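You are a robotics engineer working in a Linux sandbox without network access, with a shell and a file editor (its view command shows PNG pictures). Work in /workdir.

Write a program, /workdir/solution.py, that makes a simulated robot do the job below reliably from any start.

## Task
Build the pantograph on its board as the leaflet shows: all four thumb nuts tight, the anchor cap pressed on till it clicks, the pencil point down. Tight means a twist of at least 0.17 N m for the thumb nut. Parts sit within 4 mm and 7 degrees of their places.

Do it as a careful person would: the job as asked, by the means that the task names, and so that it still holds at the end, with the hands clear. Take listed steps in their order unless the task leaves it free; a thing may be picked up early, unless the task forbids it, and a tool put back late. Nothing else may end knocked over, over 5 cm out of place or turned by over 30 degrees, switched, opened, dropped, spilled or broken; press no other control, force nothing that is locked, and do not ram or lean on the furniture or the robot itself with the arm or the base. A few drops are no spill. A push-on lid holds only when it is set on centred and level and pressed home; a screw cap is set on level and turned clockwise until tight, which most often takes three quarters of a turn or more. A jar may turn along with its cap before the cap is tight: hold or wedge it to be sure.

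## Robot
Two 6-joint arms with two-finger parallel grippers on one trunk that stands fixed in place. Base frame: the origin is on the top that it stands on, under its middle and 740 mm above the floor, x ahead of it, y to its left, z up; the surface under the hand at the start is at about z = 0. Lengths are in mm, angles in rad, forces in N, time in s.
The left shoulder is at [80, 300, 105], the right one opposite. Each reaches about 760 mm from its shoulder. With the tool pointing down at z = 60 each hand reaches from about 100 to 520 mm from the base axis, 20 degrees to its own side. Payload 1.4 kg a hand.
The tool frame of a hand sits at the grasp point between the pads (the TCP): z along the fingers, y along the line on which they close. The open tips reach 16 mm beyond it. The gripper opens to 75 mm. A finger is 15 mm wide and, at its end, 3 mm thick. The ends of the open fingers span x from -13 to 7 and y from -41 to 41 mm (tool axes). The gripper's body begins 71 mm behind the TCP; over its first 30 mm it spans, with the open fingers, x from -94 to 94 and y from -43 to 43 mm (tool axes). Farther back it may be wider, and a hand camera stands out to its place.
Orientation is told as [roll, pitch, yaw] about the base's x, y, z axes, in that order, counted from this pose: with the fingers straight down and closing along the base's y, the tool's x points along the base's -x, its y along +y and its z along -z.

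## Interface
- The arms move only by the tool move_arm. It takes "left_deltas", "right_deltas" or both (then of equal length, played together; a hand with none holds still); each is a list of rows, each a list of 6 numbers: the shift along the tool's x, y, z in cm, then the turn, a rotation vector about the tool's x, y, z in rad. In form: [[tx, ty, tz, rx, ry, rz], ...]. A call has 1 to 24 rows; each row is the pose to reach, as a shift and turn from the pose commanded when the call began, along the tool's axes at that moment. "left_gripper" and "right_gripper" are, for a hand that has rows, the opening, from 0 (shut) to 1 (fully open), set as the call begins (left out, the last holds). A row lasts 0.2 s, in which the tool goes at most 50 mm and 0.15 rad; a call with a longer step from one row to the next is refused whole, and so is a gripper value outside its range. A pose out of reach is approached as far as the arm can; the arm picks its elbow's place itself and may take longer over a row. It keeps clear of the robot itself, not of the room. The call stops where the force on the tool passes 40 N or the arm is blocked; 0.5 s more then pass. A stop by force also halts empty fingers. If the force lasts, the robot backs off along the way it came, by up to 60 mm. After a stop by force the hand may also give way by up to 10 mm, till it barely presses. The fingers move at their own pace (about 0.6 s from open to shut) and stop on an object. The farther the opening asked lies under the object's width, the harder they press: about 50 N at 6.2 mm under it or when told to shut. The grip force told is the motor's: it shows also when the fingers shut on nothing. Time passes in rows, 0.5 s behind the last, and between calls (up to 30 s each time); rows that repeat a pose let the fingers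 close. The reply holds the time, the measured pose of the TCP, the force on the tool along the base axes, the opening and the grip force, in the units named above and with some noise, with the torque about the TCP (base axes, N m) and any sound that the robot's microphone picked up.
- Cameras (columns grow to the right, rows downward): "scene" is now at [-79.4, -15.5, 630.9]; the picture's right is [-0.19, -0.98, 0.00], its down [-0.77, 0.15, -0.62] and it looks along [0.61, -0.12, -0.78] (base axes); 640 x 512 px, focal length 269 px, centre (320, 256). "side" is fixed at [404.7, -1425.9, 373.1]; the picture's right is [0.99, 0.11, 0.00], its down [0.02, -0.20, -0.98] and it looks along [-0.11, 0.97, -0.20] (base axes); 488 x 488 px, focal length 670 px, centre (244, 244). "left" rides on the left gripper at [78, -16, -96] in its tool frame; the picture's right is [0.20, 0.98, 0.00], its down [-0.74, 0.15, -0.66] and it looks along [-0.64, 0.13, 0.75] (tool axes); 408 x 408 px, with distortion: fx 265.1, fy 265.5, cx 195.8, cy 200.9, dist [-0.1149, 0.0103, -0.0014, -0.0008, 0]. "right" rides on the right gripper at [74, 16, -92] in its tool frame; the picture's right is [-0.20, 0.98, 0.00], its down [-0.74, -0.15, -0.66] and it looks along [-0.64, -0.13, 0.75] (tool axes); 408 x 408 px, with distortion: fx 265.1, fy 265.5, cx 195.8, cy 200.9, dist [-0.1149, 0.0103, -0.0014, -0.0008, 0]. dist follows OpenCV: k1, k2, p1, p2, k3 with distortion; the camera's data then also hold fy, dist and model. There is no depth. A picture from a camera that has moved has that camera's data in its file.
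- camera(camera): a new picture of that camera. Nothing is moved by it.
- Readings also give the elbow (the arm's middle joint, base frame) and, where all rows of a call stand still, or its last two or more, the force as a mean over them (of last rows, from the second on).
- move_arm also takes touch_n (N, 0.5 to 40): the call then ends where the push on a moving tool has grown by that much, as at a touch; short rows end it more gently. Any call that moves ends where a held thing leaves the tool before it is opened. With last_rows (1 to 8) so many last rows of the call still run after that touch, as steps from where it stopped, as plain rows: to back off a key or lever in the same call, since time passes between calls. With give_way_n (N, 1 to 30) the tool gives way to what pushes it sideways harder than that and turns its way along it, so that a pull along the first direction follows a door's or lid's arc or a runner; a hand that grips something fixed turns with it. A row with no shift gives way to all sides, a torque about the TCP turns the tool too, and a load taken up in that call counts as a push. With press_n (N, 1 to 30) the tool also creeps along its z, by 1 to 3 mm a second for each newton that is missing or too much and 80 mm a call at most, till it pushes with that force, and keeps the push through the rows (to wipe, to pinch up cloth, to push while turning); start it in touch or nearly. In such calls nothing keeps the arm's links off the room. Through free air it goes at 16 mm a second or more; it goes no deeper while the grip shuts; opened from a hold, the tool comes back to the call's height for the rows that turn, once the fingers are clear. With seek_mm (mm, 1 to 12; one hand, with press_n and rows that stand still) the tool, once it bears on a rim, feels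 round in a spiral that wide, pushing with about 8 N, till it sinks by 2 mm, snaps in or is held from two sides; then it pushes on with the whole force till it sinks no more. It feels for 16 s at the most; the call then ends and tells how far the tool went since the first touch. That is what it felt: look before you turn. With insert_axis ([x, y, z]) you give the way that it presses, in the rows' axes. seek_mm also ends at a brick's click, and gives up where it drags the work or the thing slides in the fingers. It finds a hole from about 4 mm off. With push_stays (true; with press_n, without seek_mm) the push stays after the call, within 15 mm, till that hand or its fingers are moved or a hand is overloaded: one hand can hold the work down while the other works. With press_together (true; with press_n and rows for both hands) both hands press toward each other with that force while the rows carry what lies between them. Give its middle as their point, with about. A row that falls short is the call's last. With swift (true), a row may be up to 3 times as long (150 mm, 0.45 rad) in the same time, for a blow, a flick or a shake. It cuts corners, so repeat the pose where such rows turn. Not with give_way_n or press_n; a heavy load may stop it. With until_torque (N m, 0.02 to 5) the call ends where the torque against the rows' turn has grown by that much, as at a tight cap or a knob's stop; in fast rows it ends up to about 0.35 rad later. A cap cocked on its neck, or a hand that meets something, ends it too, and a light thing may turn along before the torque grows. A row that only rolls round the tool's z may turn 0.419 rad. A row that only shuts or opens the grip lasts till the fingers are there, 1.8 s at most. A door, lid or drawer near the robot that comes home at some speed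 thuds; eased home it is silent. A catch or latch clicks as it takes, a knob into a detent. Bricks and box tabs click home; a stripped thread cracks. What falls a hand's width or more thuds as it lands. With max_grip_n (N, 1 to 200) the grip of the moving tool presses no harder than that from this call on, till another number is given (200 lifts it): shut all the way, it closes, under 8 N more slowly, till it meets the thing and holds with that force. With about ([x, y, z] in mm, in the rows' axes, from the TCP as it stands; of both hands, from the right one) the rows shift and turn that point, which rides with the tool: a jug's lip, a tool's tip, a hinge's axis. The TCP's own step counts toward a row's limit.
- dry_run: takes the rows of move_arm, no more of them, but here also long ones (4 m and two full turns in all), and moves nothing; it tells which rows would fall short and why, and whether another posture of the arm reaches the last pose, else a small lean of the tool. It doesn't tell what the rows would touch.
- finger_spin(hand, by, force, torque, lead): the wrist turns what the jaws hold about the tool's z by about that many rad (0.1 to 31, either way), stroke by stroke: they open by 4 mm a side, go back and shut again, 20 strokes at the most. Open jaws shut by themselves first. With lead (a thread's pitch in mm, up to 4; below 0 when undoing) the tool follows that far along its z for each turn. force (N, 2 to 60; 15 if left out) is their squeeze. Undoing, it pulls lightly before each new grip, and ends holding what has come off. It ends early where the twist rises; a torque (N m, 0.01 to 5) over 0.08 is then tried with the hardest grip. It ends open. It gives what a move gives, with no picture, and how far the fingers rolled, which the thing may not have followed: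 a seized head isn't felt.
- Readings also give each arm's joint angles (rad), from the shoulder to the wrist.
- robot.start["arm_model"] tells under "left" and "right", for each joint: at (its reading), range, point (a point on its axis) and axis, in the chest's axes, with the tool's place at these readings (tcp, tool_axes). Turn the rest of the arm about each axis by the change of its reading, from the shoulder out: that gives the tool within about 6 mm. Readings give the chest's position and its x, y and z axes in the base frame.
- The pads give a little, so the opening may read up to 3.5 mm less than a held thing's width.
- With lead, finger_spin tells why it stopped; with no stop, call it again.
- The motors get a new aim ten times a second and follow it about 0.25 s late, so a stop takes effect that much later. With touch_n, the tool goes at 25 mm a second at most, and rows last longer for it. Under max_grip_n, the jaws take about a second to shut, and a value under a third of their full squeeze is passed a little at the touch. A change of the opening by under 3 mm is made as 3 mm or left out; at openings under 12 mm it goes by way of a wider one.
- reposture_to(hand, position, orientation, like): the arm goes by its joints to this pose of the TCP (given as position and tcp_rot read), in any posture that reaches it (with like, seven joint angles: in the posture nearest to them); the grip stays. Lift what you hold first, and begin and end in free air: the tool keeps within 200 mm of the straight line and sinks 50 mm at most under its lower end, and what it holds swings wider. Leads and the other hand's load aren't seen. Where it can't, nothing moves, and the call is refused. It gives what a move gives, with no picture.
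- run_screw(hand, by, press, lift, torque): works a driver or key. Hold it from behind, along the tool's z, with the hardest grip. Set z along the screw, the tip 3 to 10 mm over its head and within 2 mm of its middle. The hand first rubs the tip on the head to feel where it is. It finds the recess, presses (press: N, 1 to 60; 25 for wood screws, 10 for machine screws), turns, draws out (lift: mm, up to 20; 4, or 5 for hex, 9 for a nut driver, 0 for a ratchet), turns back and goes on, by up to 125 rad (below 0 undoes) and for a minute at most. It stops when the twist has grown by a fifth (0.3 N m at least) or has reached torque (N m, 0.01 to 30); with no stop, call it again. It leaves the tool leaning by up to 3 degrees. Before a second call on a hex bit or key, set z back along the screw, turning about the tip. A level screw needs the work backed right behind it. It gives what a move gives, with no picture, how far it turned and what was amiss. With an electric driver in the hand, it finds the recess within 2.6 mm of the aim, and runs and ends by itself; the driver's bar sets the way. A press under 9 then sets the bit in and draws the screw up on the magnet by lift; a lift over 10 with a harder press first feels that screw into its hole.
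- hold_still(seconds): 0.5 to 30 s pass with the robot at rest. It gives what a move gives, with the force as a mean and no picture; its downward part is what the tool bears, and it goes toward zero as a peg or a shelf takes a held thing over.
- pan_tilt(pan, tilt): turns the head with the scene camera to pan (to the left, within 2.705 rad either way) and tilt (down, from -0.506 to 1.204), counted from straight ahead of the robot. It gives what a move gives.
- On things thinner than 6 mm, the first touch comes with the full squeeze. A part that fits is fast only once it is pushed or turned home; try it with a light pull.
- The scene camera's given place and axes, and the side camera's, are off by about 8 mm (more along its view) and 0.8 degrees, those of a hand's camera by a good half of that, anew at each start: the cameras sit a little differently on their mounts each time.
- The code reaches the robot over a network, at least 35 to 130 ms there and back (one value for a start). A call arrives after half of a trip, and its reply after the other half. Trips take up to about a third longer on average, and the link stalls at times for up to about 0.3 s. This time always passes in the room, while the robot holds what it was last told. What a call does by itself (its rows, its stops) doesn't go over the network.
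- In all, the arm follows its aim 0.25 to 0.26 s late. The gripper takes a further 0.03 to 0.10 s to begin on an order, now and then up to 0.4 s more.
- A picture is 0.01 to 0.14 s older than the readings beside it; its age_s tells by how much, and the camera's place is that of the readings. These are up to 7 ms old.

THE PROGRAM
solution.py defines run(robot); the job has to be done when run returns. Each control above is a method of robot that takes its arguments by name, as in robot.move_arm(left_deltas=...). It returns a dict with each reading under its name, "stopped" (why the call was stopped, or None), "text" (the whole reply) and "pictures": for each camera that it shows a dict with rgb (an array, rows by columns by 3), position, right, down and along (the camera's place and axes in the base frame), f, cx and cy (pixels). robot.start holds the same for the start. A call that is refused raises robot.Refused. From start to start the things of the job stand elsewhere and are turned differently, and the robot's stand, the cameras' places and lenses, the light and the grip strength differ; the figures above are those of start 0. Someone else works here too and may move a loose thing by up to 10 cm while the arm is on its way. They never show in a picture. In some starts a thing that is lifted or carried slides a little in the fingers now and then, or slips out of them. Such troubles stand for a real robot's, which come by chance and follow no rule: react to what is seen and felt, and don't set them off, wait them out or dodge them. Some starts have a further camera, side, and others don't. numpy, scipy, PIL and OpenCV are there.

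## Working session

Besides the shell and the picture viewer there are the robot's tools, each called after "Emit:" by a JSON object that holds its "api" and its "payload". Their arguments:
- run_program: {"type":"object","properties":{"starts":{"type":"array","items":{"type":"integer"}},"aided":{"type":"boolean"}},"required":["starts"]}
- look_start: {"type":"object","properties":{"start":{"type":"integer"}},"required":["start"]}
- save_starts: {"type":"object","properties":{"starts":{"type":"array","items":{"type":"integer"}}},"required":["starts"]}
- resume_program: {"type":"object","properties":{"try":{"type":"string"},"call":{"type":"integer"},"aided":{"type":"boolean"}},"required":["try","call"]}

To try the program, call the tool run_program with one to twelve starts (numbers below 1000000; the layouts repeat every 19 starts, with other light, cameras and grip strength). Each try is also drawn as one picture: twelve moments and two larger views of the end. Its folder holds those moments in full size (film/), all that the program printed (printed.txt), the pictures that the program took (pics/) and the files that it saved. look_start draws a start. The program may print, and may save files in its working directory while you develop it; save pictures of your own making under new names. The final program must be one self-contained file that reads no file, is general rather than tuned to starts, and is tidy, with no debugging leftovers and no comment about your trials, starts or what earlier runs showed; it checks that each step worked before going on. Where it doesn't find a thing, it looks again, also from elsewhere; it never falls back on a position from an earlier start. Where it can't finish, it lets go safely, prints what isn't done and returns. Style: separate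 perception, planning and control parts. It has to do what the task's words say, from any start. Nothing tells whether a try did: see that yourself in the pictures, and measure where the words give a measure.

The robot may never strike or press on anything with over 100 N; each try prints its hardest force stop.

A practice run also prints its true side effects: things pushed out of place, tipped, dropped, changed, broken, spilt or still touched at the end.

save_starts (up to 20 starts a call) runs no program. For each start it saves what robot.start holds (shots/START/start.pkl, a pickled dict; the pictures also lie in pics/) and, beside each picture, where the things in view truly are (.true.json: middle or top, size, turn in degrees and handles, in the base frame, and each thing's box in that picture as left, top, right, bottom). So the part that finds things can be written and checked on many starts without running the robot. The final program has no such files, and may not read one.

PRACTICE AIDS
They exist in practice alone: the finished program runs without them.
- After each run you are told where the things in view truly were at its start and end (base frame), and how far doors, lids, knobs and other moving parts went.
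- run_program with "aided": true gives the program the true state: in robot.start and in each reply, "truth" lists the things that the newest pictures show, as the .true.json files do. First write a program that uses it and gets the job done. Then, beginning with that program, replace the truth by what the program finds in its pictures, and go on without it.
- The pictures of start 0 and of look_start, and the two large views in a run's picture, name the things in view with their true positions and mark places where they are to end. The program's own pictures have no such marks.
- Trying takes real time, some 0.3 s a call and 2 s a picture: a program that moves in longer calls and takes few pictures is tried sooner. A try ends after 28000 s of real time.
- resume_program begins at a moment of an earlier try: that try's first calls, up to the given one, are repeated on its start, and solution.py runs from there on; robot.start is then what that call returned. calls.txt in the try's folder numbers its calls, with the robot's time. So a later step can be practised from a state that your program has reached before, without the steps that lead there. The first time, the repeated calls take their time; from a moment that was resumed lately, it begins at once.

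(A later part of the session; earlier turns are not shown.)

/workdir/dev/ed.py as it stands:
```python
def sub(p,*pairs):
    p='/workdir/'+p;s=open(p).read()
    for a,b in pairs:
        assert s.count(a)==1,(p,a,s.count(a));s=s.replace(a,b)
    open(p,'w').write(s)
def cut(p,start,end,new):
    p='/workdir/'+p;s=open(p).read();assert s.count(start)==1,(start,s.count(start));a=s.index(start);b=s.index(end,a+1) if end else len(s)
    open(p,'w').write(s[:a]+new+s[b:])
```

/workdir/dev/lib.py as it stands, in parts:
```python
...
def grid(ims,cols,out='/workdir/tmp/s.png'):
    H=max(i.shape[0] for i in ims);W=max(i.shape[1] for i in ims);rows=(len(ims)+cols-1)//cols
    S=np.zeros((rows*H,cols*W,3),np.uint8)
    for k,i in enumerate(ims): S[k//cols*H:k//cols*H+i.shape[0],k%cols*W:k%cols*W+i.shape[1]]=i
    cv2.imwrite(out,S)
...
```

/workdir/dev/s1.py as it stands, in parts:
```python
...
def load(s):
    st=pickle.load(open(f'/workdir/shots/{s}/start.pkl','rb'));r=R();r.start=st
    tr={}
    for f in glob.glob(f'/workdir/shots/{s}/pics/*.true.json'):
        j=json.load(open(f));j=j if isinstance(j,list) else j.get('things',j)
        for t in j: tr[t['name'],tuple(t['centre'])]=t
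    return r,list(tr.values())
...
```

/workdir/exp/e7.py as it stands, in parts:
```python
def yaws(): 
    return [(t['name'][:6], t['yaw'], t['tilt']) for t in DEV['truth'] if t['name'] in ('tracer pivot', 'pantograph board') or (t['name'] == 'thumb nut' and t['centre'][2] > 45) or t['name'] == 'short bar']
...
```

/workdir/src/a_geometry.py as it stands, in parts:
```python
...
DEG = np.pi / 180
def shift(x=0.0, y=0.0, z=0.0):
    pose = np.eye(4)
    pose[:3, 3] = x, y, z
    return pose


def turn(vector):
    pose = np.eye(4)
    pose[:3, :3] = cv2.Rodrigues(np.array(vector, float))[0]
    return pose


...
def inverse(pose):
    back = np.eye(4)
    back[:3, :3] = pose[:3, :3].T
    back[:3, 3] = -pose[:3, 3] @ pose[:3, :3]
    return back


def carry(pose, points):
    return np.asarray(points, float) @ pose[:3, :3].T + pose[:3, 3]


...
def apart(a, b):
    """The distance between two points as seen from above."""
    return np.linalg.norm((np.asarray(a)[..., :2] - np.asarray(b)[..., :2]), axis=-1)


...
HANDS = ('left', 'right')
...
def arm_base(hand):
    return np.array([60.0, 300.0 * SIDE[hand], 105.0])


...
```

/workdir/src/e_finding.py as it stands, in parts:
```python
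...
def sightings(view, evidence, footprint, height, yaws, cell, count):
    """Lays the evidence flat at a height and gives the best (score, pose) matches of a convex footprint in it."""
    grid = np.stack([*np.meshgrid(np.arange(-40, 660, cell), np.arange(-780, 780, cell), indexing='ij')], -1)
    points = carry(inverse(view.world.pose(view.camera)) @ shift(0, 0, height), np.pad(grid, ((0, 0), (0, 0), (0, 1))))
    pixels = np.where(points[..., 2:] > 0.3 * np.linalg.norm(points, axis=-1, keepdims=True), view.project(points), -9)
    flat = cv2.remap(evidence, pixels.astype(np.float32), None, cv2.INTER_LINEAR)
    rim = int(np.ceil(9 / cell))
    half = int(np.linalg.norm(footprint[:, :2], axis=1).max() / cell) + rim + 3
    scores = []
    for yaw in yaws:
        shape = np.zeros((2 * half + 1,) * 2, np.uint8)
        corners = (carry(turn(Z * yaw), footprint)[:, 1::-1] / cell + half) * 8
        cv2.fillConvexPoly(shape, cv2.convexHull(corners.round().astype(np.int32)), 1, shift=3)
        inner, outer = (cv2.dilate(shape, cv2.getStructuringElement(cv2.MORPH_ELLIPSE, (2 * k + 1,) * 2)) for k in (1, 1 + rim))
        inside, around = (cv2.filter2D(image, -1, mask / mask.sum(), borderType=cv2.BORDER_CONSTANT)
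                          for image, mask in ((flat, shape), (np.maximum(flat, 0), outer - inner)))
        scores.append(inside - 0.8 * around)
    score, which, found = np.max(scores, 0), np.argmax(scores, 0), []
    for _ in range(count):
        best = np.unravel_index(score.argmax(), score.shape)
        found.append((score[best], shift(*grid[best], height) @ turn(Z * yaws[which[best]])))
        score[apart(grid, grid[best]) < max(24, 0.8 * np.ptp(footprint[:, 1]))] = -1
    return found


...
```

```bash
cd /workdir && cat src/i_skills.py dev/hooks.py dev/lib.py dev/s3.py build.sh
```

```text
# ======================================================================================================
# Control: getting about, and finding a part with the hands' cameras
# ======================================================================================================

PARKED = np.array([1.65, 0.25, -0.1, -0.15, 0, 0])
SEARCH_PLACES = [np.array([x, y, 10.0]) for y in (0, -170, 170, -340, 340, -510, 510) for x in (200, 370)]


def travel(hand, goal, width=None):
    """Takes the hand to a pose in free air."""
    up, down = route(hand, goal, hand.width if width is None else width)
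    hand.parked = False
    if np.abs(up[-1] - hand.joints).max() > 0.02:
        hand.follow(hand.pace(up, STEADY * 1.5))
    legs = [hand.pace(down[:1], FAST)]
    if np.abs(down[-1] - down[0]).max() > 0.02:
        legs.append(hand.pace(down, STEADY * 1.5, down[0]))
    hand.follow(np.vstack(legs), width)


def park(hand):
    """Raises the hand and swings it out to its own side."""
    if not hand.parked:
        travel(hand, forward(hand.name, PARKED * [SIDE[hand.name], 1, 1, 1, 1, 1])[0])
        hand.parked = True


def go(bench, hand, goal, width=None):
    """Travels, with the other hand out of the way."""
    for other in bench.hands:
        if other is not hand:
            park(other)
    travel(hand, goal, width)


def overview(bench):
    """Surveys the table with both arms out of the picture, and from other sides if anything is missing."""
    for hand in bench.hands:
        park(hand)
    for pan in (0.0, -0.4, 0.4):
        bench.survey(pan)
        if all(body.known for body in bench.boards + bench.parts):
            return
    if not all(board.known for board in bench.boards):
        raise Setback('the boards are not found')


def view_twice(bench, place, distance, hands=None):
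    """Takes a hand to two viewpoints of a place, and yields it at each."""
    hand, poses = viewpoints(bench, place, distance, hands or bench.hands)
    for pose in poses:
        go(bench, hand, pose, OPEN_WIDTH)
        yield hand


def inspect(bench, part, place, follow=True):
    """Looks at a place from two sides and finds out how the part lies there; False if it is not there."""
    bench.forget(part)
    guesses = None
    for hand in view_twice(bench, place, 95 if part.kind.is_bar else 70):
        bench.look(hand)
        if guesses is None:
            sighting = bench.sight(part, place)
            if sighting is None:
                return False
            if follow and apart(place_of(sighting), place) > 45:
                return inspect(bench, part, place_of(sighting), False)
            guesses = bench.guesses(part, sighting)
        guesses = bench.weed(guesses, 12)
        log_guesses(bench, guesses)  # DEV
    if not guesses or guesses[0].score < 0.55:
        bench.forget(part)
        return False
    bench.adopt(guesses[0])
    say('ADOPTED', part.name, truth_of(bench, part))  # DEV
    return True


def locate(bench, part):
    """Makes sure of how the part lies. Where it is not, looks for it from the head, and then all over the table."""
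    if part.known and inspect(bench, part, bench.middle(part)):
        return
    overview(bench)
    for place in ([bench.middle(part)] if part.known else []) + SEARCH_PLACES:
        try:
            if inspect(bench, part, place):
                return
        except Setback:
            bench.forget(part)
    raise Setback(f'the {part.name} is not found')


# ======================================================================================================
# Control: taking parts and setting them down
# ======================================================================================================

LOOSE = np.array([1.0, 1.0, 1.2, 0.02, 0.02, 0.03])
ROUGH = np.array([2.5, 2.5, 3.0, 0.04, 0.04, 0.06])


def close_on(hand, kind):
    hand.set_width(0)
    hand.set_width(0)
    say('gripped', hand.width, hand.squeeze)  # DEV
    if not holds(hand, kind):
        hand.set_width(kind.width + PLAY_TO_GRIP)
        raise Setback('the grip has missed')


def holds(hand, kind):
    return max(kind.width - 4.5, 1.5) < hand.width < kind.width + 2


def take(bench, part, transfer):
    hand, grip, kind = transfer.hand, transfer.grip, part.kind
    bench.world.restate(part, inverse(bench.pose(part)) @ transfer.source)
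    go(bench, hand, bench.pose(part) @ grip @ shift(0, 0, -50), kind.width + PLAY_TO_GRIP)
    seen = [bench.look(hand, part, sliding(bench.pose(part), 4, 0.05)).good]
    for back, speed, tolerance in ((22, STEADY, ROUGH), (0, SLOW, LOOSE)):
        hand.glide(bench.pose(part) @ grip @ shift(0, 0, -back), speed)
        seen.append(bench.look(hand, part).good)
        if back and not seen[-1] and not (seen[0] and bench.shows(part)):
            raise Setback(f'the {part.name} is no longer where it was')
        hand.trim(bench.pose(part) @ grip @ shift(0, 0, -back), Z * 10, tolerance)
    bench.look(hand, part)
    say('before grip', truth_of(bench, part))  # DEV
    close_on(hand, kind)
    bench.gripped(hand, part, grip)
    hand.glide(shift(0, 0, lift_for(part)) @ hand.tool, SLOW)
    check_grip(bench, hand)


def check_grip(bench, hand):
    """Measures how the part sits in the jaws, where it may have slid."""
    part = hand.held
    if not holds(hand, part.kind):
        raise Setback(f'the {part.name} has slipped out')
    axes = adjoint(inverse(part.pose) @ shift(0, 0, 10))
    bench.world.doubt(part, axes @ spread(0.4, 0.1, 0.4, 0.003, 0.01, 0.003) @ axes.T)
    before = part.pose  # DEV
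    fit = bench.look(hand, part, axes @ spread(3, 0.2, 3, 0.01, 0.12, 0.01) @ axes.T)
    say('grip check', twist_of(inverse(before) @ part.pose) * [1, 1, 1, 1e3, 1e3, 1e3], truth_of(bench, part))  # DEV
    return fit.good


def let_go(bench, hand, back=30):
    part = hand.held
    hand.relax(part.kind.width + PLAY_TO_GRIP, rows=2)
    bench.world.hand_over(part, None)
    hand.held = None
    hand.glide(hand.tool @ shift(0, 0, -back), STEADY)


def set_down(bench, hand, target):
    """Lays the held part on the table."""
    part = hand.held
    travel(hand, shift(0, 0, 25) @ target @ inverse(part.pose))
    check_grip(bench, hand)
    goal = shift(0, 0, 4) @ target @ inverse(part.pose)
    hand.glide(goal)
    hand.trim(goal, Z * 10, ROUGH)
    hand.sink(carry(bench.pose(part), part.kind.skin)[:, 2].min() + 1, place_of(part.pose))
    say('set down', truth_of(bench, part))  # DEV
    let_go(bench, hand)


# ======================================================================================================
# Control: fitting parts in
# ======================================================================================================

THREAD_PITCH = 1.0
SNUG_TORQUE, TIGHT_TORQUE = 0.1, 0.22
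REGRIP = np.array([0.6, 0.6, 1.0, 0.015, 0.015, 0.1])


def facing(part, pose, target):
    """The target, turned about its axis to the one of the part's equal poses that is nearest to this pose."""
    relative = inverse(target) @ pose
    yaw = np.arctan2(relative[1, 0] - relative[0, 1], relative[0, 0] + relative[1, 1])
    return target @ turn(Z * (yaw - wrap(yaw, 2 * np.pi / part.kind.turns) if part.kind.turns else yaw))


def offset_from(bench, part, seat):
    """The twist from the seat to the part."""
    return twist_of(inverse(facing(part, bench.pose(part), seat.pose(bench))) @ bench.pose(part))


def tool_for(bench, part, seat, height):
    """The tool's pose with which the held part is at a height over its seat."""
    return shift(0, 0, height) @ facing(part, bench.pose(part), seat.pose(bench)) @ inverse(part.pose)


def line_up(bench, hand, seat):
    """Jogs the held part till a sink of a few millimetres will take it into its seat's mouth; gives that gap."""
    part = hand.held
    for attempt in range(12):
        bench.look(hand, part if part.kind.is_bar else None)
        for jog in range(3):
            goal, point = tool_for(bench, part, seat, seat.entry), place_of(part.pose)
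            gap = offset_from(bench, part, seat)[2] - seat.entry
            error, rates = hand.error_at(goal, point, hand.sunk(gap, point))
            error[2] = 4.0 - gap
            say('line up', error * [1, 1, 1, 1e3, 1e3, 1e3])  # DEV
            if not hand.correct(error, rates, seat.tolerance * (1 + 0.05 * attempt)):
                if not jog:
                    return gap
                break
            if np.all(np.abs(error) < 3 * seat.tolerance):
                break
    raise Setback(f'the {part.name} could not be lined up')


def lower_in(bench, hand, seat, gap):
    """Lowers the lined-up part as far as it goes without force; tells whether that is as far as it should."""
    part, point = hand.held, place_of(hand.held.pose)
    if seat.entry > 12:
        hand.sink(gap + 5, point)
        bench.look(hand, part if part.kind.is_bar else None)
        say('entered', offset_from(bench, part, seat) * [1, 1, 1, 1e3, 1e3, 1e3], truth_of(bench, part))  # DEV
        for height in np.linspace(seat.entry - 5, 2, int(seat.entry / 12) + 1)[1:]:
            hand.glide(tool_for(bench, part, seat, height), 12)
            bench.look(hand, part if part.kind.is_bar else None)
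            say('lowered', offset_from(bench, part, seat) * [1, 1, 1, 1e3, 1e3, 1e3], truth_of(bench, part))  # DEV
            if offset_from(bench, part, seat)[2] > height + 5:
                return False
    hand.sink(offset_from(bench, part, seat)[2] - max(seat.rest - 2, 0), point, 1.5)
    bench.look(hand, part if part.kind.is_bar else None)
    say('sunk', offset_from(bench, part, seat) * [1, 1, 1, 1e3, 1e3, 1e3], truth_of(bench, part))  # DEV
    return offset_from(bench, part, seat)[2] < seat.rest + 3


def insert(bench, hand, seat, target):
    """Brings the held part into its seat, still held."""
    part = hand.held
    travel(hand, shift(0, 0, seat.entry + 20) @ target @ inverse(part.pose))
    for _ in range(4):
        check_grip(bench, hand)
        hand.glide(tool_for(bench, part, seat, seat.entry + 4))
        if lower_in(bench, hand, seat, line_up(bench, hand, seat)):
            return
        bench.unsettle(bench.board, 1, 0.005)
        hand.glide(shift(0, 0, seat.entry + 20 - offset_from(bench, part, seat)[2]) @ hand.tool)
    raise Setback(f'the {part.name} does not go in')


def leave_seated(bench, hand, seat, height=0.0):
    """Lets go of the part, and looks whether it sits where it belongs."""
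    part = hand.held
    let_go(bench, hand)
    pose = shift(0, 0, height) @ facing(part, bench.pose(part), seat.pose(bench))
    bench.world.put(part, bench.board, inverse(bench.pose(bench.board)) @ pose, seat.play)
    bench.unsettle(bench.board, 1, 0.005)
    bench.seated.append(part)
    seat.part = part
    if not bench.look(hand, part).good:
        confirm(bench, seat)
    say('SEATED', part.name, offset_from(bench, part, seat) * [1, 1, 1, 1e3, 1e3, 1e3], truth_of(bench, part))  # DEV


def confirm(bench, seat):
    """Looks at a seat from other sides; a part that is not seen in it counts as loose again."""
    part = seat.part
    if not any(bench.look(hand, part).good for hand in view_twice(bench, bench.middle(part), 70)):
        bench.seated.remove(part)
        seat.part = None
        raise Setback(f'the {part.name} is not in its place')


def twist(hand, centre, angle, step, torque):
    """Turns what the hand grips clockwise round an upright axis; True if that has ended at the torque."""
    path = hand.arc(hand.tool, centre, -angle, step, THREAD_PITCH * 1.25 / (2 * np.pi))
    if len(path) < 2:
        raise Setback('the hand cannot turn the nut')
    aims, before = hand.leading(path + np.eye(6)[1] * 0.006), hand.tool
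    stopped = hand.send(aims + aims[-1:], until_torque=torque)
    say('twist %.0f of %.0f' % (-twist_of(hand.tool @ inverse(before))[5] / DEG % 360, angle / DEG), step, stopped, 'T', hand.reply[hand.name + '_torque'], 'F', hand.reply[hand.name + '_contact_force'], hand.width)  # DEV
    return stopped


def tighten(bench, seat):
    """Screws a nut down stroke by stroke. Once it is snug, a slow stroke brings it to the torque."""
    nut, snug, open_width = seat.part, False, seat.part.kind.width + PLAY_TO_GRIP
    hand, start, angle = plan_stroke(bench, nut, shift(*place_of(bench.pose(nut))))
    grip = shift(*-place_of(bench.pose(nut))) @ start
    say('STROKE', hand.name, angle / DEG, hand.model.joints_to_read(start))  # DEV
    go(bench, hand, start @ shift(0, 0, -22), open_width)
    bench.look(hand, nut)
    hand.trim(shift(*place_of(bench.pose(nut))) @ grip @ shift(0, 0, -22), Z * 10, ROUGH)
    hand.glide(shift(*place_of(bench.pose(nut))) @ grip)
    for _ in range(int(9 * 2 * np.pi / angle) + 4):
        seen = bench.look(hand, nut).good
        hand.trim(shift(*place_of(bench.pose(nut))) @ grip, Z * 10, REGRIP)
        close_on(hand, nut.kind)
        stopped = twist(hand, bench.middle(nut), angle, *((0.035, TIGHT_TORQUE) if snug else (0.14, SNUG_TORQUE)))
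        tight, snug = snug and stopped, stopped
        hand.relax(open_width, rows=2)
        bench.world.doubt(nut, spread(0.4, 0.4, 0.7, 0.005, 0.005, 0))
        bench.unsettle(bench.board, 0.7, 0.005)
        seen |= bench.look(hand, nut).good
        say('nut', offset_from(bench, nut, seat) * [1, 1, 1, 1e3, 1e3, 1e3], truth_of(bench, nut))  # DEV
        if tight or not seen:
            hand.glide(hand.tool @ shift(0, 0, -30), STEADY)
            if not tight:
                confirm(bench, seat)
            break
        start = shift(*place_of(bench.pose(nut))) @ grip
        back = twist_of(start @ inverse(hand.tool) @ turn(-Z * 1.5))[5] + 1.5
        hand.follow(hand.arc(about(bench.middle(nut), turn(-Z * back)) @ start, bench.middle(nut), back, 0.3))
    if not tight or offset_from(bench, nut, seat)[2] > 3:
        raise Setback('a thumb nut is not tight')


# ---------------------------------------------------------------- development hooks
import pickle, sys, time, os
np.set_printoptions(precision=2, suppress=True, linewidth=200)
DEV = dict(t=0.0, n=0, fits=[], calls=0, moves=[], draw=True, t0=time.process_time())
def say(*a):
    with open('log.txt', 'a') as f: print('%6.1f c%d' % (DEV['t'], DEV['calls']), *a, file=f)
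def tell(*a):
    say(*a); print('%.0f' % DEV['t'], *a, flush=True)
class Counting:
    def __init__(s, robot): s.r = robot; s.start = robot.start; s.Refused = robot.Refused
    def __getattr__(s, name):
        f = getattr(s.r, name)
        def call(**k):
            o = f(**k); DEV['calls'] += 1
            if 't' in o: DEV['t'] = o['t']
            if 'truth' in o: DEV['truth'] = o['truth']
            DEV['last'] = o
            return o
        return call
def log_move(hand, before, chunk):
    DEV['moves'].append((DEV['t'], hand.name, before[0], before[1], np.array(chunk), hand.joints.copy(), np.r_[hand.reply[hand.name + '_contact_force'], hand.reply[hand.name + '_torque']]))
    if hand.reply['stopped']: say('STOPPED', hand.reply['text'][-300:])
def log_fit(view, body, pose, cov, fit):
    DEV['fits'].append((body, pose, cov, fit))
def overlay(view, items, scale=2):
    im = (255 * (((view.image - 10) / 255).clip(0, 1)) ** .8).astype(np.uint8)[..., ::-1]
    im = cv2.resize(im, None, fx=scale, fy=scale, interpolation=cv2.INTER_CUBIC)
    for body, pose in items:
        o = Outline(view, body, pose)
        if len(o.points) < 1: continue
        seen, found, off, n = o.measure(pose, 2); px = o.trace(pose)[0]
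        for p, s, f, d in zip(px, seen, found, off):
            if s: cv2.circle(im, tuple((((p + .5) * scale - .5) * 8).round().astype(int).tolist()), 6, (0, 255, 0) if f and abs(d) < .9 else (0, 0, 255), -1, shift=3)
    return im[::-1, ::-1].copy() if im.shape[0] == im.shape[1] else im
def log_look(bench, hand):
    DEV['n'] += 1
    txt = []; view = bench.view
    W = bench.world; ix = W.bodies.index
    DEV.setdefault('looks', []).append(dict(call=DEV['calls'], info=view.info, cam=ix(view.camera), hand=hand and hand.name, tool=hand and hand.tool, held=hand and hand.held and ix(hand.held),
        bodies=[(b.name, W.pose(b) if b.known else None, ix(b.parent) if isinstance(b.parent, Body) else None) for b in W.bodies],
        fits=[(ix(b), p, c, f.pose, f.support, f.expected) for b, p, c, f in DEV['fits']], truth=DEV.get('truth')))
    for body, pose, cov, fit in DEV['fits']:
        if fit.expected > 8:
            d = twist_of(inverse(pose) @ fit.pose)
            txt.append('%s%s %.0f q%.2f d%.1f/%.0f' % ('' if fit.good else '!', body.name.replace('pantograph ', '').replace(' ', '_'), fit.expected, fit.quality, np.linalg.norm(d[:3]), 1000 * np.linalg.norm(d[3:])))
    shown = list(dict.fromkeys([f[0] for f in DEV['fits'] if f[0].known] + ([] if hand else [p for p in bench.parts if p.known])))
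    DEV['fits'] = []
    say('  look %d %s:' % (DEV['calls'], hand.name[0] if hand else 's'), '; '.join(txt))
    if DEV['draw']:
        cv2.imwrite('o%04d.jpg' % DEV['calls'], overlay(view, [(b, view.pose_of(b)) for b in shown]), [cv2.IMWRITE_JPEG_QUALITY, 85])
def log_guesses(bench, guesses):
    say('  guesses', len(guesses), ' | '.join('%.2f %s%.0f z%.0f %s' % (g.score, 'S' if g.steady else 'u', tilt_of(g.pose) / DEG, carry(g.pose, g.part.kind.skin)[:, 2].min(), g.dev) for g in guesses[:4]).replace('np.float64', ''))
TRUE_NAME = {'black pivot': 'pivot', 'pencil': 'thick pencil'}
def truth_of(bench, part, truth=None):
    """the nearest true thing of this kind, and its offset from the estimate (relative to the nearest board seen)"""
    tr = truth or DEV.get('truth', []); c = [t for t in tr if t['name'] == TRUE_NAME.get(part.name, part.name)]
    if not c or not part.known: return None
    sk = carry(bench.pose(part), part.kind.skin); mid = (sk.min(0) + sk.max(0)) / 2
    bs = [(b, t) for b in bench.boards for t in tr if t['name'] == b.name]
    if bs:
        b, t = min(bs, key=lambda bt: apart(place_of(bt[0].pose), mid))
        mid = carry(shift(*t['centre'][:2], 0) @ turn(Z * t['yaw'] * DEG) @ inverse(b.pose), mid)
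    t = min(c, key=lambda t: apart(t['centre'], mid))
    return 'true-est %s low %.1f/%.1f tilt %s/%.0f' % ((np.array(t['centre'][:2]) - mid[:2]).round(1), t['foot_top_z'][0], sk[:, 2].min(), t['tilt'], tilt_of(bench.pose(part)) / DEG)
def true_offsets(name, site):
    tr = DEV.get('truth', []); b = [t for t in tr if t['name'] == 'pantograph board']
    if not b: return None
    B = shift(*b[0]['centre'][:2], 0) @ turn(Z * b[0]['yaw'] * DEG); p = carry(B, [*SITES[site], 0])
    c = [t for t in tr if t['name'] == TRUE_NAME.get(name, name)]
    if not c: return None
    t = min(c, key=lambda t: np.linalg.norm(np.array(t['centre'][:2]) - p[:2]))
    return 'true off %s z %s tilt %s yaw %s board %s %s' % ((np.array(t['centre'][:2]) - p[:2]).round(1), t['foot_top_z'], t['tilt'], t['yaw'] - b[0]['yaw'], b[0]['centre'][:2], b[0]['yaw'])
class _P(pickle.Pickler):
    def persistent_id(s, o):
        if isinstance(o, Counting): return ('robot',)
        if isinstance(o, type) and globals().get(o.__name__) is o and o.__module__ == __name__: return ('class', o.__name__)
class _U(pickle.Unpickler):
    def persistent_load(s, p): return s.robot if p[0] == 'robot' else globals()[p[1]]
def checkpoint(state):
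    with open('state%d.pkl' % DEV['calls'], 'wb') as f: _P(f).dump((state, DEV['calls'], DEV['t']))
    pickle.dump(DEV['moves'], open('moves.pkl', 'wb')); pickle.dump(DEV.get('looks'), open('looks.pkl', 'wb'))
    say('CHECKPOINT', DEV['calls'], 'cpu %.0f' % (time.process_time() - DEV['t0']))
def restore(robot, path):
    u = _U(open(path, 'rb')); u.robot = robot; state, DEV['calls'], DEV['t'] = u.load()
    bench = state if isinstance(state, Bench) else state.bench
    for p in bench.parts: p.solids = KINDS[p.name].solids
    bench.board.solids, bench.rack.solids, bench.tray.solids = board_solids(), rack_solids(), tray_solids()
    for h in bench.hands:
        h.palm.solids = palm_solids()
        for f, s in zip(h.fingers, (1, -1)): f.solids = finger_solids(s)
    return state
import glob,pickle,sys,time
for f in sorted(glob.glob('/workdir/src/[a-y]_*.py')): exec(compile(open(f).read(),f,'exec'))
np.set_printoptions(precision=2,suppress=True,linewidth=200)
def cam_pose(c):
    T=shift(*c['position']);R=np.array([c['right'],c['down'],c['along']]).T;u,_,vt=np.linalg.svd(R);T[:3,:3]=u@vt;return T
def draw(view,items,scale=2,rot=True,gamma=.8):
    im=(255*(((view.image-10)/255).clip(0,1))**gamma).astype(np.uint8)[...,::-1]
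    im=cv2.resize(im,None,fx=scale,fy=scale,interpolation=cv2.INTER_CUBIC)
    for body,pose in items:
        o=Outline(view,body,pose)
        if len(o.points)<1: continue
        seen,found,off,n=o.measure(pose,2);px=o.trace(pose)[0]
        for p,s,f,d in zip(px,seen,found,off):
            if s: cv2.circle(im,tuple((((p+.5)*scale-.5)*8).round().astype(int).tolist()),8,(0,255,0) if f and abs(d)<.9 else (0,0,255),-1,shift=3)
    return im[::-1,::-1].copy() if rot and im.shape[0]==im.shape[1] else im
def grid(ims,cols,out='/workdir/tmp/s.png'):
    H=max(i.shape[0] for i in ims);W=max(i.shape[1] for i in ims);rows=(len(ims)+cols-1)//cols
    S=np.zeros((rows*H,cols*W,3),np.uint8)
    for k,i in enumerate(ims): S[k//cols*H:k//cols*H+i.shape[0],k%cols*W:k%cols*W+i.shape[1]]=i
    cv2.imwrite(out,S)
def label(im,t): cv2.putText(im,t,(3,13),0,.45,(0,0,255),1);return im
class ShapeStats:
    """per-solid shift and stretch (mm at the solid's rim) that the pictures ask for; the pose per picture is free within cov"""
    def __init__(s): s.d={}
    def add(s,view,body,pose,cov,reach=3,key=None,skip_resting=True):
        o=Outline(view,body,pose)
        if len(o.points)<6: return
        seen,found,off,n=o.measure(pose,reach);M=np.einsum('ni,nij->nj',n,o.motion(pose));ns=len(body.solids)
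        A=np.zeros((len(off),ns*6))
        for i,so in enumerate(o.dev[0]):
            k=body.solids.index(so);half=np.maximum(np.ptp(so.vertices,axis=0)/2,1e-3)
            A[i,6*k:6*k+3]=M[i,:3];A[i,6*k+3:6*k+6]=M[i,:3]*(o.points[i]-so.middle)/half
            if so.flat: A[i,6*k+2]=A[i,6*k+5]=0
        ok=found&~(o.dev[1]&skip_resting)
        s.d.setdefault(key or body.name,(body,[]))[1].append((A[ok],M[ok],off[ok],cov))
    def report(s):
        for name,(body,L) in s.d.items():
            x=np.zeros(L[0][0].shape[1]);ps=[np.zeros(6) for _ in L]
            for sc in(2,1,.7,.5,.5):
                H=np.eye(len(x))*4;g=np.zeros(len(x));rs=[];st=[]
                for (A,M,off,cov),p in zip(L,ps):
                    r=off-A@x-M@p;w=1/(1+(r/sc)**2)/.5**2;rs.append(r)
                    Hi=np.linalg.inv(M.T@(M*w[:,None])+np.linalg.inv(cov+np.eye(6)*1e-10));Bm=A.T@(M*w[:,None])
                    H+=A.T@(A*w[:,None])-Bm@Hi@Bm.T;g+=A.T@(w*off)-Bm@Hi@(M.T@(w*off));st.append((Hi,w))
                x=np.linalg.solve(H,g);ps=[Hi@(M.T@(w*(off-A@x))) for (A,M,off,cov),(Hi,w) in zip(L,st)]
            AA=np.vstack([l[0] for l in L]);r=np.concatenate(rs);print(name,len(L),'pictures')
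            for k,so in enumerate(body.solids):
                m=np.abs(AA[:,6*k:6*k+3]).sum(1)>0
                if m.sum()>10: print('  ',k,MATERIALS[so.material],so.middle.round(1),'n',m.sum(),'shift',x[6*k:6*k+3],'grow',x[6*k+3:6*k+6],'mad %.2f'%np.median(np.abs(r[m])))
exec(compile(open('/workdir/dev/hooks.py').read(),'hooks','exec'))
import json
def load_state(path): return _load(path)
def _load(path):
    u=_U(open(path,'rb'));u.robot=None;return u.load()[0]
def load_pic(run,call,cam):
    f=glob.glob(f'/workdir/runs/{run}/pics/*{call:03d}_{cam}.png')[0];p=json.load(open(f[:-4]+'.json'));p['rgb']=cv2.imread(f)[...,::-1].copy();return p
_PICS={}
def looks(run): return {l['call']:dict(l,run=run) for l in pickle.load(open(f'/workdir/runs/{run}/looks.pkl','rb'))}
def picture_of(l):
    if l['run'] not in _PICS:
        _PICS[l['run']]={}
        for f in sorted(glob.glob(f"/workdir/runs/{l['run']}/pics/*.json")):
            j=json.load(open(f))
            if 'position' in j: _PICS[l['run']][tuple(j['position']),j.get('age_s'),tuple(j['along'])]=f[:-5]+'.png'
    i=l['info'];return dict(i,rgb=cv2.imread(_PICS[l['run']][tuple(np.array(i['position']).tolist()),i.get('age_s'),tuple(np.array(i['along']).tolist())])[...,::-1].copy())
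def solids_for(name,k,state):
    if name=='finger': state['f']=-state.get('f',-1);return finger_solids(state['f'])
    if name in KINDS: return KINDS[name].solids
    f={'palm':palm_solids,'pantograph board':board_solids,'bar board':rack_solids,'pivot board':tray_solids,'stand':stand_solids,'leaflet':leaflet_solids}.get(name)
    return f() if f else []
_SOL={}
def rebuild(l):
    W=World();st={}
    for k,(n,p,par) in enumerate(l['bodies']):
        if (n,k) not in _SOL: _SOL[n,k]=solids_for(n,k,st)
        W.add(n,_SOL[n,k],None,p)
    for b,(n,p,par) in zip(W.bodies,l['bodies']):
        if par is not None and p is not None: b.parent=W.bodies[par];b.pose=inverse(l['bodies'][par][1])@p
    return W,View(W,W.bodies[l['cam']],picture_of(l))
__name__='x';exec(open('/workdir/dev/s1.py').read())
import os;os.chdir('/workdir/tmp')
class Fake:
    def __init__(s,start,pic): s.start=start;s.pic=pic
    def pan_tilt(s,**k): pass
    def camera(s,camera): return {'pictures':{'scene':s.pic}}
def alltruth(s): return load(s)[1]
def case(s):
    if s>=100:
        s-=100;st,L=pickle.load(open(f'/workdir/runs/011_start{s}/log.pkl','rb'));e=[e for e in L if e[0]=='scene'][0];b=Bench(Fake(st,e[2]))
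        for h in b.hands: h.note([x for x in L[:[x[0] for x in L].index('scene')] if x[0]=='move'][-1][3])
    elif s>=19:
        st,L=pickle.load(open(f'/workdir/runs/027_start{s}/scene.pkl','rb'));b=Bench(Fake(st,L[0]['pictures']['scene']));M=pickle.load(open(f'/workdir/runs/027_start{s}/moves.pkl','rb'));s%=19
        for h in b.hands: h.model.joints=[m for m in M if m[1]==h.name][-1][5]
    else:
        r,tr=load(s);b=Bench(Fake(r.start,r.start['pictures']['scene']))
    return b,alltruth(s)
ims=[]
for s in map(int,sys.argv[1:] if 's3' in sys.argv[0] else []):
    b,tr=case(s);t=time.time();b.survey();t=time.time()-t
    out=[]
    for B in b.boards+[b.leaflet]:
        c=[x for x in tr if x['name']==B.name]
        if not B.known: out.append(B.name+' MISSING')
        elif c: out.append('%s %s %.1f'%(B.name[:4],(np.array(c[0]['centre'][:2])-carry(B.pose,B.solids[0].middle)[:2]).round(),wrap(c[0]['yaw']*DEG-yaw_of(B.pose),np.pi)/DEG))
    for p in b.parts:
        x=truth_of(b,p,tr)
        if x is None: out.append(p.name+' MISSING');continue
        v=x.split();d=np.linalg.norm(np.array(x[x.index('[')+1:x.index(']')].split(),float));lo=[float(a) for a in x.split('low ')[1].split()[0].split('/')]
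        if d>6 or abs(lo[0]-lo[1])>4: out.append(p.name+x[8:])
    print(s,'%.0fs'%t,' | '.join(out))
    im=overlay(b.view,[(o,b.view.pose_of(o)) for o in b.boards+[b.leaflet]+b.parts if o.known]);ims.append(label(im[150:800,100:1180].copy(),str(s)))
if ims: grid(ims[:4],2)
#!/bin/bash
# build.sh [experiment file] : development build with logging; build.sh final : the tidy program
cd /workdir
if [ "$1" = final ]; then cat src/[a-y]_*.py | grep -v '# DEV$' > solution.py
else cat src/[a-y]_*.py dev/hooks.py $1 > solution.py; fi
python -c "import ast;ast.parse(open('/workdir/solution.py').read())" && wc -l solution.py
```

```bash
cd /workdir/dev && rm -f ../tmp/log.txt; python s3.py 25 34 37 33 && grep found ../tmp/log.txt | cut -c10-150
```

```text
25 10s pant [-5. -4.] 0.1 | bar  [-8. -8.] 0.2 | socket bar MISSING | plain long bar [55.   7.2] low 26.0/26.0 tilt 0/0 | thumb nut [-163.5 -516.4] low 0.0/18.0 tilt 0/0
34 10s pant [ 0. -7.] -0.5 | bar  [  2. -12.] -1.0 | pencil [128.9 451.2] low 4.0/0.0 tilt 1/90 | socket bar MISSING | plain long bar [ 56.5 -11.4] low 26.0/26.0 tilt 0/0 | short bar [-112.8   38.2] low 26.0/26.0 tilt 0/0 | black pivot [ 99.6 563.1] low 0.0/0.0 tilt 0/0 | black pivot [ 13.4 573.3] low 13.0/0.0 tilt 0/0 | thumb nut [ -86.9 -473.6] low 18.0/18.0 tilt 0/0
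37 10s pant [18.  1.] -0.2 | pivo [15.  3.] 0.2 | pencil MISSING | socket bar MISSING | plain long bar [50.8 14.5] low 26.0/26.0 tilt 0/0 | short bar [-121.1   25.4] low 26.0/26.0 tilt 0/0 | black pivot [ 6.2 -3.8] low 0.0/0.0 tilt 0/0 | black pivot MISSING | black pivot MISSING | thumb nut [ 5.8 -2.5] low 18.0/18.0 tilt 0/0 | thumb nut [ 7.1 -3.7] low 18.0/18.0 tilt 0/0 | thumb nut [ 6.3 -5.1] low 18.0/18.0 tilt 0/0
33 9s pant [ 5. -1.] -0.3 | pivo [5. 2.] 0.1 | short bar [-5.7 -2.3] low 26.0/26.0 tilt 0/0 | short bar [-4.6 -4.6] low 26.0/26.0 tilt 0/0 | black pivot MISSING | thumb nut [ 4.5 -4.2] low 18.0/18.0 tilt 0/0 | thumb nut [ 0.  -0.2] low -5.0/0.0 tilt 90/0 | thumb nut [-3.5  1.2] low -6.0/0.0 tilt 53/0
 found pencil 0.40 (array([ 463.04, -429.31,    4.  ]), np.float64(0.00018582869327640107))
 found socket bar 0.04 (array([467.79, 287.6 ,  26.  ]), np.float64(8.537736462515939e-07))
 found plain long bar 0.76 (array([418.21, 285.12,  26.  ]), np.float64(0.0))
 found short bar 0.79 (array([361.19, 292.55,  26.  ]), np.float64(0.0))
 found short bar 0.75 (array([304.18, 295.03,  26.  ]), np.float64(0.0))
 found tracer pivot 0.67 (array([ 384.87, -479.94,   13.  ]), np.float64(0.0))
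 found black pivot 0.56 (array([ 387.39, -424.66,   13.  ]), np.float64(0.0))
 found black pivot 0.52 (array([ 389.9 , -311.59,   13.  ]), np.float64(0.0))
 found black pivot 0.23 (array([ 389.9 , -369.39,   13.  ]), np.float64(0.0))
 found thumb nut 0.66 (array([ 270.99, -505.34,   18.  ]), np.float64(0.0))
 found thumb nut 0.66 (array([ 256.23, -318.24,    0.  ]), np.float64(0.0))
 found thumb nut 0.52 (array([425.33, 201.67,  18.  ]), np.float64(0.0))
 found thumb nut 0.49 (array([ 384.5 , -541.42,    0.  ]), np.float64(0.0))
 found anchor cap 0.58 (array([ 356.  , -423.55,   18.  ]), np.float64(0.0))
 found pencil 0.78 (array([ 308.59, -638.63,    5.3 ]), np.float64(90.0))
 found socket bar -0.03 (array([433.09, 463.54,  26.  ]), np.float64(0.0))
 found plain long bar 0.74 (array([378.56, 505.68,  26.  ]), np.float64(0.0))
 found short bar 0.79 (array([324.02, 473.46,  26.  ]), np.float64(0.0))
 found short bar 0.77 (array([438.05, 441.23,  26.  ]), np.float64(0.0))
 found tracer pivot 0.66 (array([ 359.74, -278.91,   13.  ]), np.float64(0.0))
 found black pivot 0.38 (array([ 359.74, -221.12,   13.  ]), np.float64(0.0))
 found black pivot 0.67 (array([ 387.41, -796.  ,    0.  ]), np.float64(0.0))
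 found black pivot 0.74 (array([ 356.6 , -793.43,    0.  ]), np.float64(0.0))
 found thumb nut 0.93 (array([315.8 , -82.15,  18.  ]), np.float64(0.0))
 found thumb nut 0.97 (array([ 263.53, -221.56,   18.  ]), np.float64(0.0))
 found thumb nut 0.86 (array([ 437.79, -139.41,   18.  ]), np.float64(0.0))
 found thumb nut 0.80 (array([402.93, 398.31,  18.  ]), np.float64(0.0))
 found anchor cap 0.70 (array([ 241.05, -315.84,    0.  ]), np.float64(0.0))
 found pencil -0.12 (array([ 435.5 , -316.55,    4.  ]), np.float64(0.00016765079850606767))
 found socket bar -0.08 (array([410.75, 359.46,  26.  ]), np.float64(0.0))
 found plain long bar 0.73 (array([361.16, 347.07,  26.  ]), np.float64(0.0))
 found short bar 0.79 (array([423.15, 312.36,  26.  ]), np.float64(0.0))
 found short bar 0.78 (array([306.62, 337.15,  26.  ]), np.float64(0.0))
 found tracer pivot 0.53 (array([ 359.76, -371.82,   13.  ]), np.float64(0.0))
 found black pivot 0.27 (array([ 231.  , -395.08,    0.  ]), np.float64(0.0))
 found black pivot 0.11 (array([ 357.25, -203.48,   13.  ]), np.float64(0.0))
 found black pivot 0.11 (array([ 357.25, -203.48,   13.  ]), np.float64(0.0))
 found thumb nut 0.88 (array([ 275.94, -226.58,   18.  ]), np.float64(0.0))
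 found thumb nut 0.92 (array([ 270.97, -313.71,   18.  ]), np.float64(0.0))
 found thumb nut 0.58 (array([ 460.18, -380.94,   18.  ]), np.float64(0.0))
 found thumb nut 0.67 (array([ 402.92, -398.36,   18.  ]), np.float64(0.0))
 found anchor cap 0.58 (array([ 355.99, -323.94,   18.  ]), np.float64(0.0))
 found pencil 1.26 (array([ 387.82, -310.06,    4.  ]), np.float64(0.000233322451180488))
 found socket bar 0.82 (array([319.05, 369.37,  26.  ]), np.float64(0.0))
 found plain long bar 0.64 (array([376.07, 371.85,  26.  ]), np.float64(0.0))
 found short bar 0.83 (array([264.51, 369.37,  26.  ]), np.float64(0.0))
 found short bar 0.72 (array([207.49, 369.37,  26.  ]), np.float64(0.0))
 found tracer pivot 0.53 (array([ 379.74, -415.79,    0.  ]), np.float64(0.0))
 found black pivot 0.58 (array([ 306.98, -200.99,   13.  ]), np.float64(0.0))
 found black pivot 0.56 (array([ 259.09, -420.93,    0.  ]), np.float64(0.0))
 found black pivot 0.00 False
 found thumb nut 0.97 (array([ 248.58, -276.35,   18.  ]), np.float64(0.0))
 found thumb nut 0.91 (array([ 373.06, -263.9 ,   18.  ]), np.float64(0.0))
 found thumb nut 0.63 (array([ 189.56, -202.58,    0.  ]), np.float64(0.0))
 found thumb nut 0.42 (array([ 199.82, -400.07,    0.  ]), np.float64(0.0))
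 found anchor cap 0.78 (array([ 341.05, -366.28,   18.  ]), np.float64(0.0))
```

View /workdir/tmp/s.png

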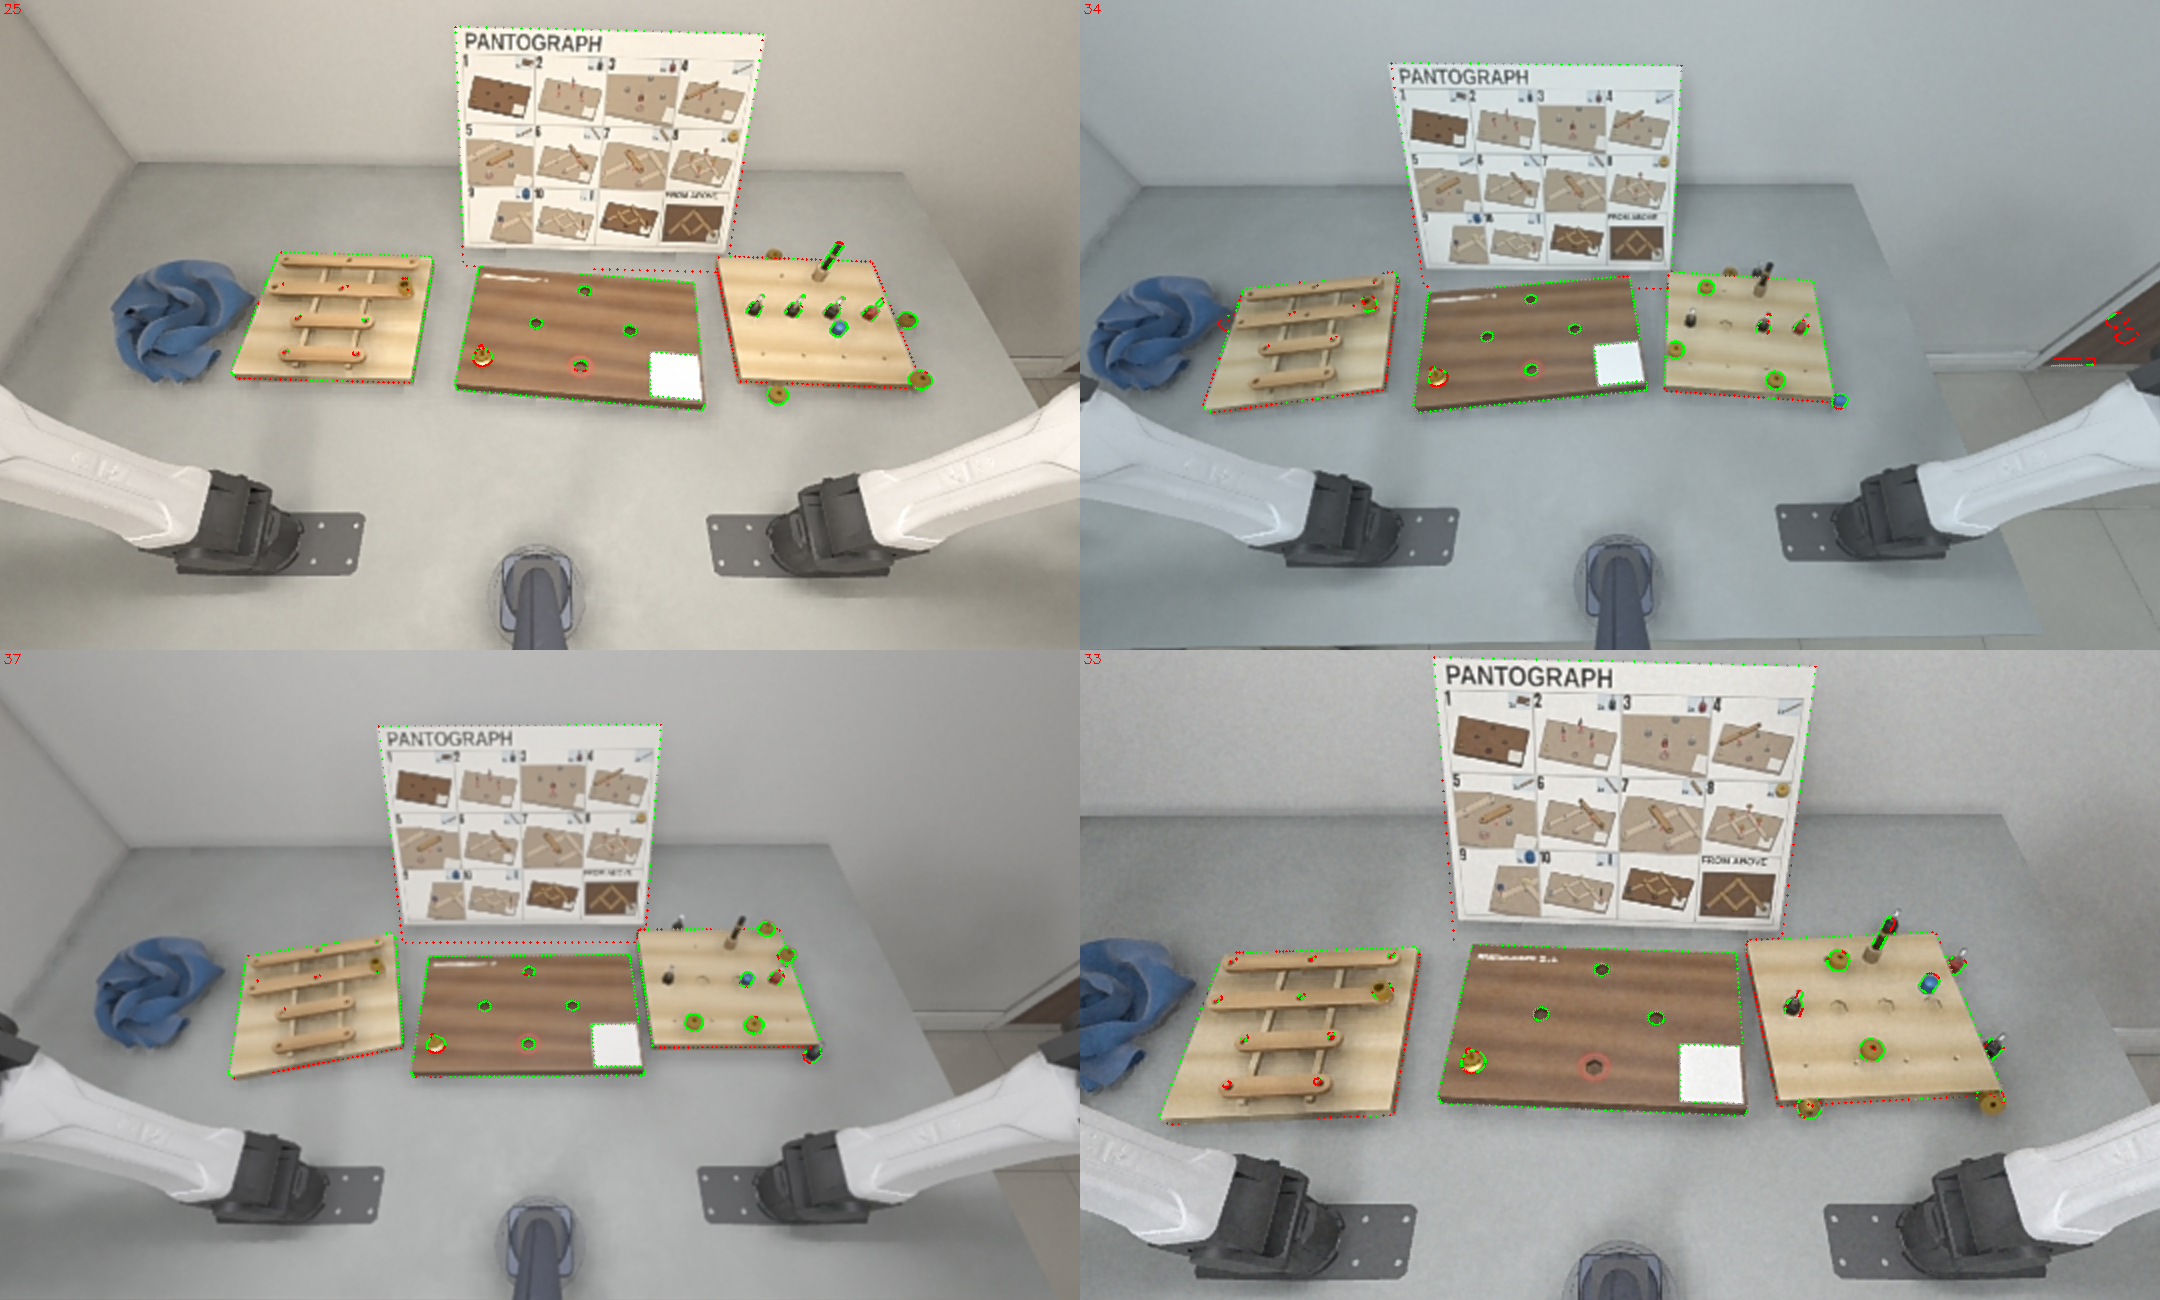

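```bash
cd /workdir/dev && cat > t.py <<'E'
from ed import *
sub('src/e_finding.py',
("""    score, which, found = np.max(scores, 0), np.argmax(scores, 0), []
    for _ in range(count):
        best = np.unravel_index(score.argmax(), score.shape)
        found.append((score[best], shift(*grid[best], height) @ turn(Z * yaws[which[best]])))
        score[apart(grid, grid[best]) < max(24, 0.8 * np.ptp(footprint[:, 1]))] = -1
    return found
""","""    reachable = np.min([apart(grid, arm_base(hand)) for hand in HANDS], 0) < 560
    score, which, found = np.where(reachable, np.max(scores, 0), -1), np.argmax(scores, 0), []
    for _ in range(count):
        best = np.unravel_index(score.argmax(), score.shape)
        pose = shift(*grid[best], height) @ turn(Z * yaws[which[best]])
        found.append((score[best], pose))
        score[(np.abs((grid - grid[best]) @ pose[:2, :2]) < np.maximum(0.8 * np.ptp(footprint[:, :2], axis=0), 20)).all(-1)] = -1
    return found
"""),
("np.arange(-780, 780, cell)","np.arange(-620, 700, cell)"))
E
python t.py; python - <<'E'
__name__='x';exec(open('/workdir/dev/s1.py').read())
for s in range(19):
    tr=load(s)[1]
    l=[t for t in tr if t['name']=='leaflet'];b=[t for t in tr if t['name']=='pantograph board'][0]
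    if l:
        l=l[0];B=shift(*b['centre'][:2],0)@turn(Z*b['yaw']*DEG)
        print(s,carry(inverse(B),l['centre']),l['size'],l['foot_top_z'],round(l['yaw']-b['yaw'],1),l.get('tilt'))
print(set(t['name'] for s in range(19) for t in load(s)[1]))
E
python s3.py 25 34 37 33 22 27 31 35
```

```text
3 [ 10.93 265.79 133.  ] [420.0, 193.0, 265.0] [0.0, 265.0] 1.0 0
{'bar board', 'pivot board', 'thick pencil', 'pivot', 'tracer pivot', 'plain long bar', 'socket bar', 'pantograph board', 'anchor cap', 'thumb nut', 'leaflet', 'short bar'}
25 11s pant [-5. -4.] 0.1 | bar  [-8. -8.] 0.2
34 9s pant [ 0. -8.] -0.5 | bar  [  2. -13.] -1.1 | plain long bar [2.1 8.6] low 26.0/26.0 tilt 0/0 | black pivot MISSING | thumb nut MISSING
37 9s pant [18.  1.] -0.2 | pivo [15.  3.] 0.2 | pencil MISSING | socket bar [-9.2  0.1] low 26.0/26.0 tilt 0/0 | black pivot [ 6.3 -3.8] low 0.0/0.0 tilt 0/0 | black pivot MISSING | black pivot MISSING | thumb nut [ 5.8 -2.4] low 18.0/18.0 tilt 0/0 | thumb nut [ 7.1 -3.6] low 18.0/18.0 tilt 0/0 | thumb nut [ 6.4 -5. ] low 18.0/18.0 tilt 0/0
33 9s pant [5. 0.] -0.3 | pivo [5. 3.] 0.1 | black pivot MISSING | thumb nut [-0.1 -1.7] low -5.0/0.0 tilt 90/0 | thumb nut [-1.1  2.3] low -6.0/0.0 tilt 53/0
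22 10s pant [2. 1.] 0.2 | leaf [40.  4.] 0.4 | black pivot [ -32.3 -745.2] low 13.0/0.0 tilt 0/0 | thumb nut [-1.   0.5] low -6.0/0.0 tilt 52/0
27 9s pant [ 3. -3.] -0.4 | pivo [ 4. -1.] 0.1 | socket bar [-7.2 -0.7] low 26.0/26.0 tilt 0/0 | thumb nut MISSING
31 9s pant [ 5. -6.] -0.5 | bar  [ 6. -7.] 0.3 | tracer pivot [6.8 1.7] low 13.0/13.0 tilt 0/0 | black pivot [ 6.8 -0.1] low 13.0/13.0 tilt 0/0 | black pivot [6.3 1.4] low 13.0/13.0 tilt 0/0 | black pivot [4.9 4. ] low 0.0/0.0 tilt 0/0 | thumb nut [2.4 2.1] low -5.0/0.0 tilt 90/0 | thumb nut [2.5 4.5] low -6.0/0.0 tilt 54/0
35 9s pant [-4. -3.] -0.7 | bar  [-1. -5.] -0.1 | tracer pivot [4.3 4.3] low 13.0/13.0 tilt 0/0 | thumb nut [3.2 5.7] low 0.0/0.0 tilt 0/0 | thumb nut [1.8 3.3] low -6.0/0.0 tilt 36/0 | anchor cap [0.  7.2] low 0.0/0.0 tilt 0/0
```

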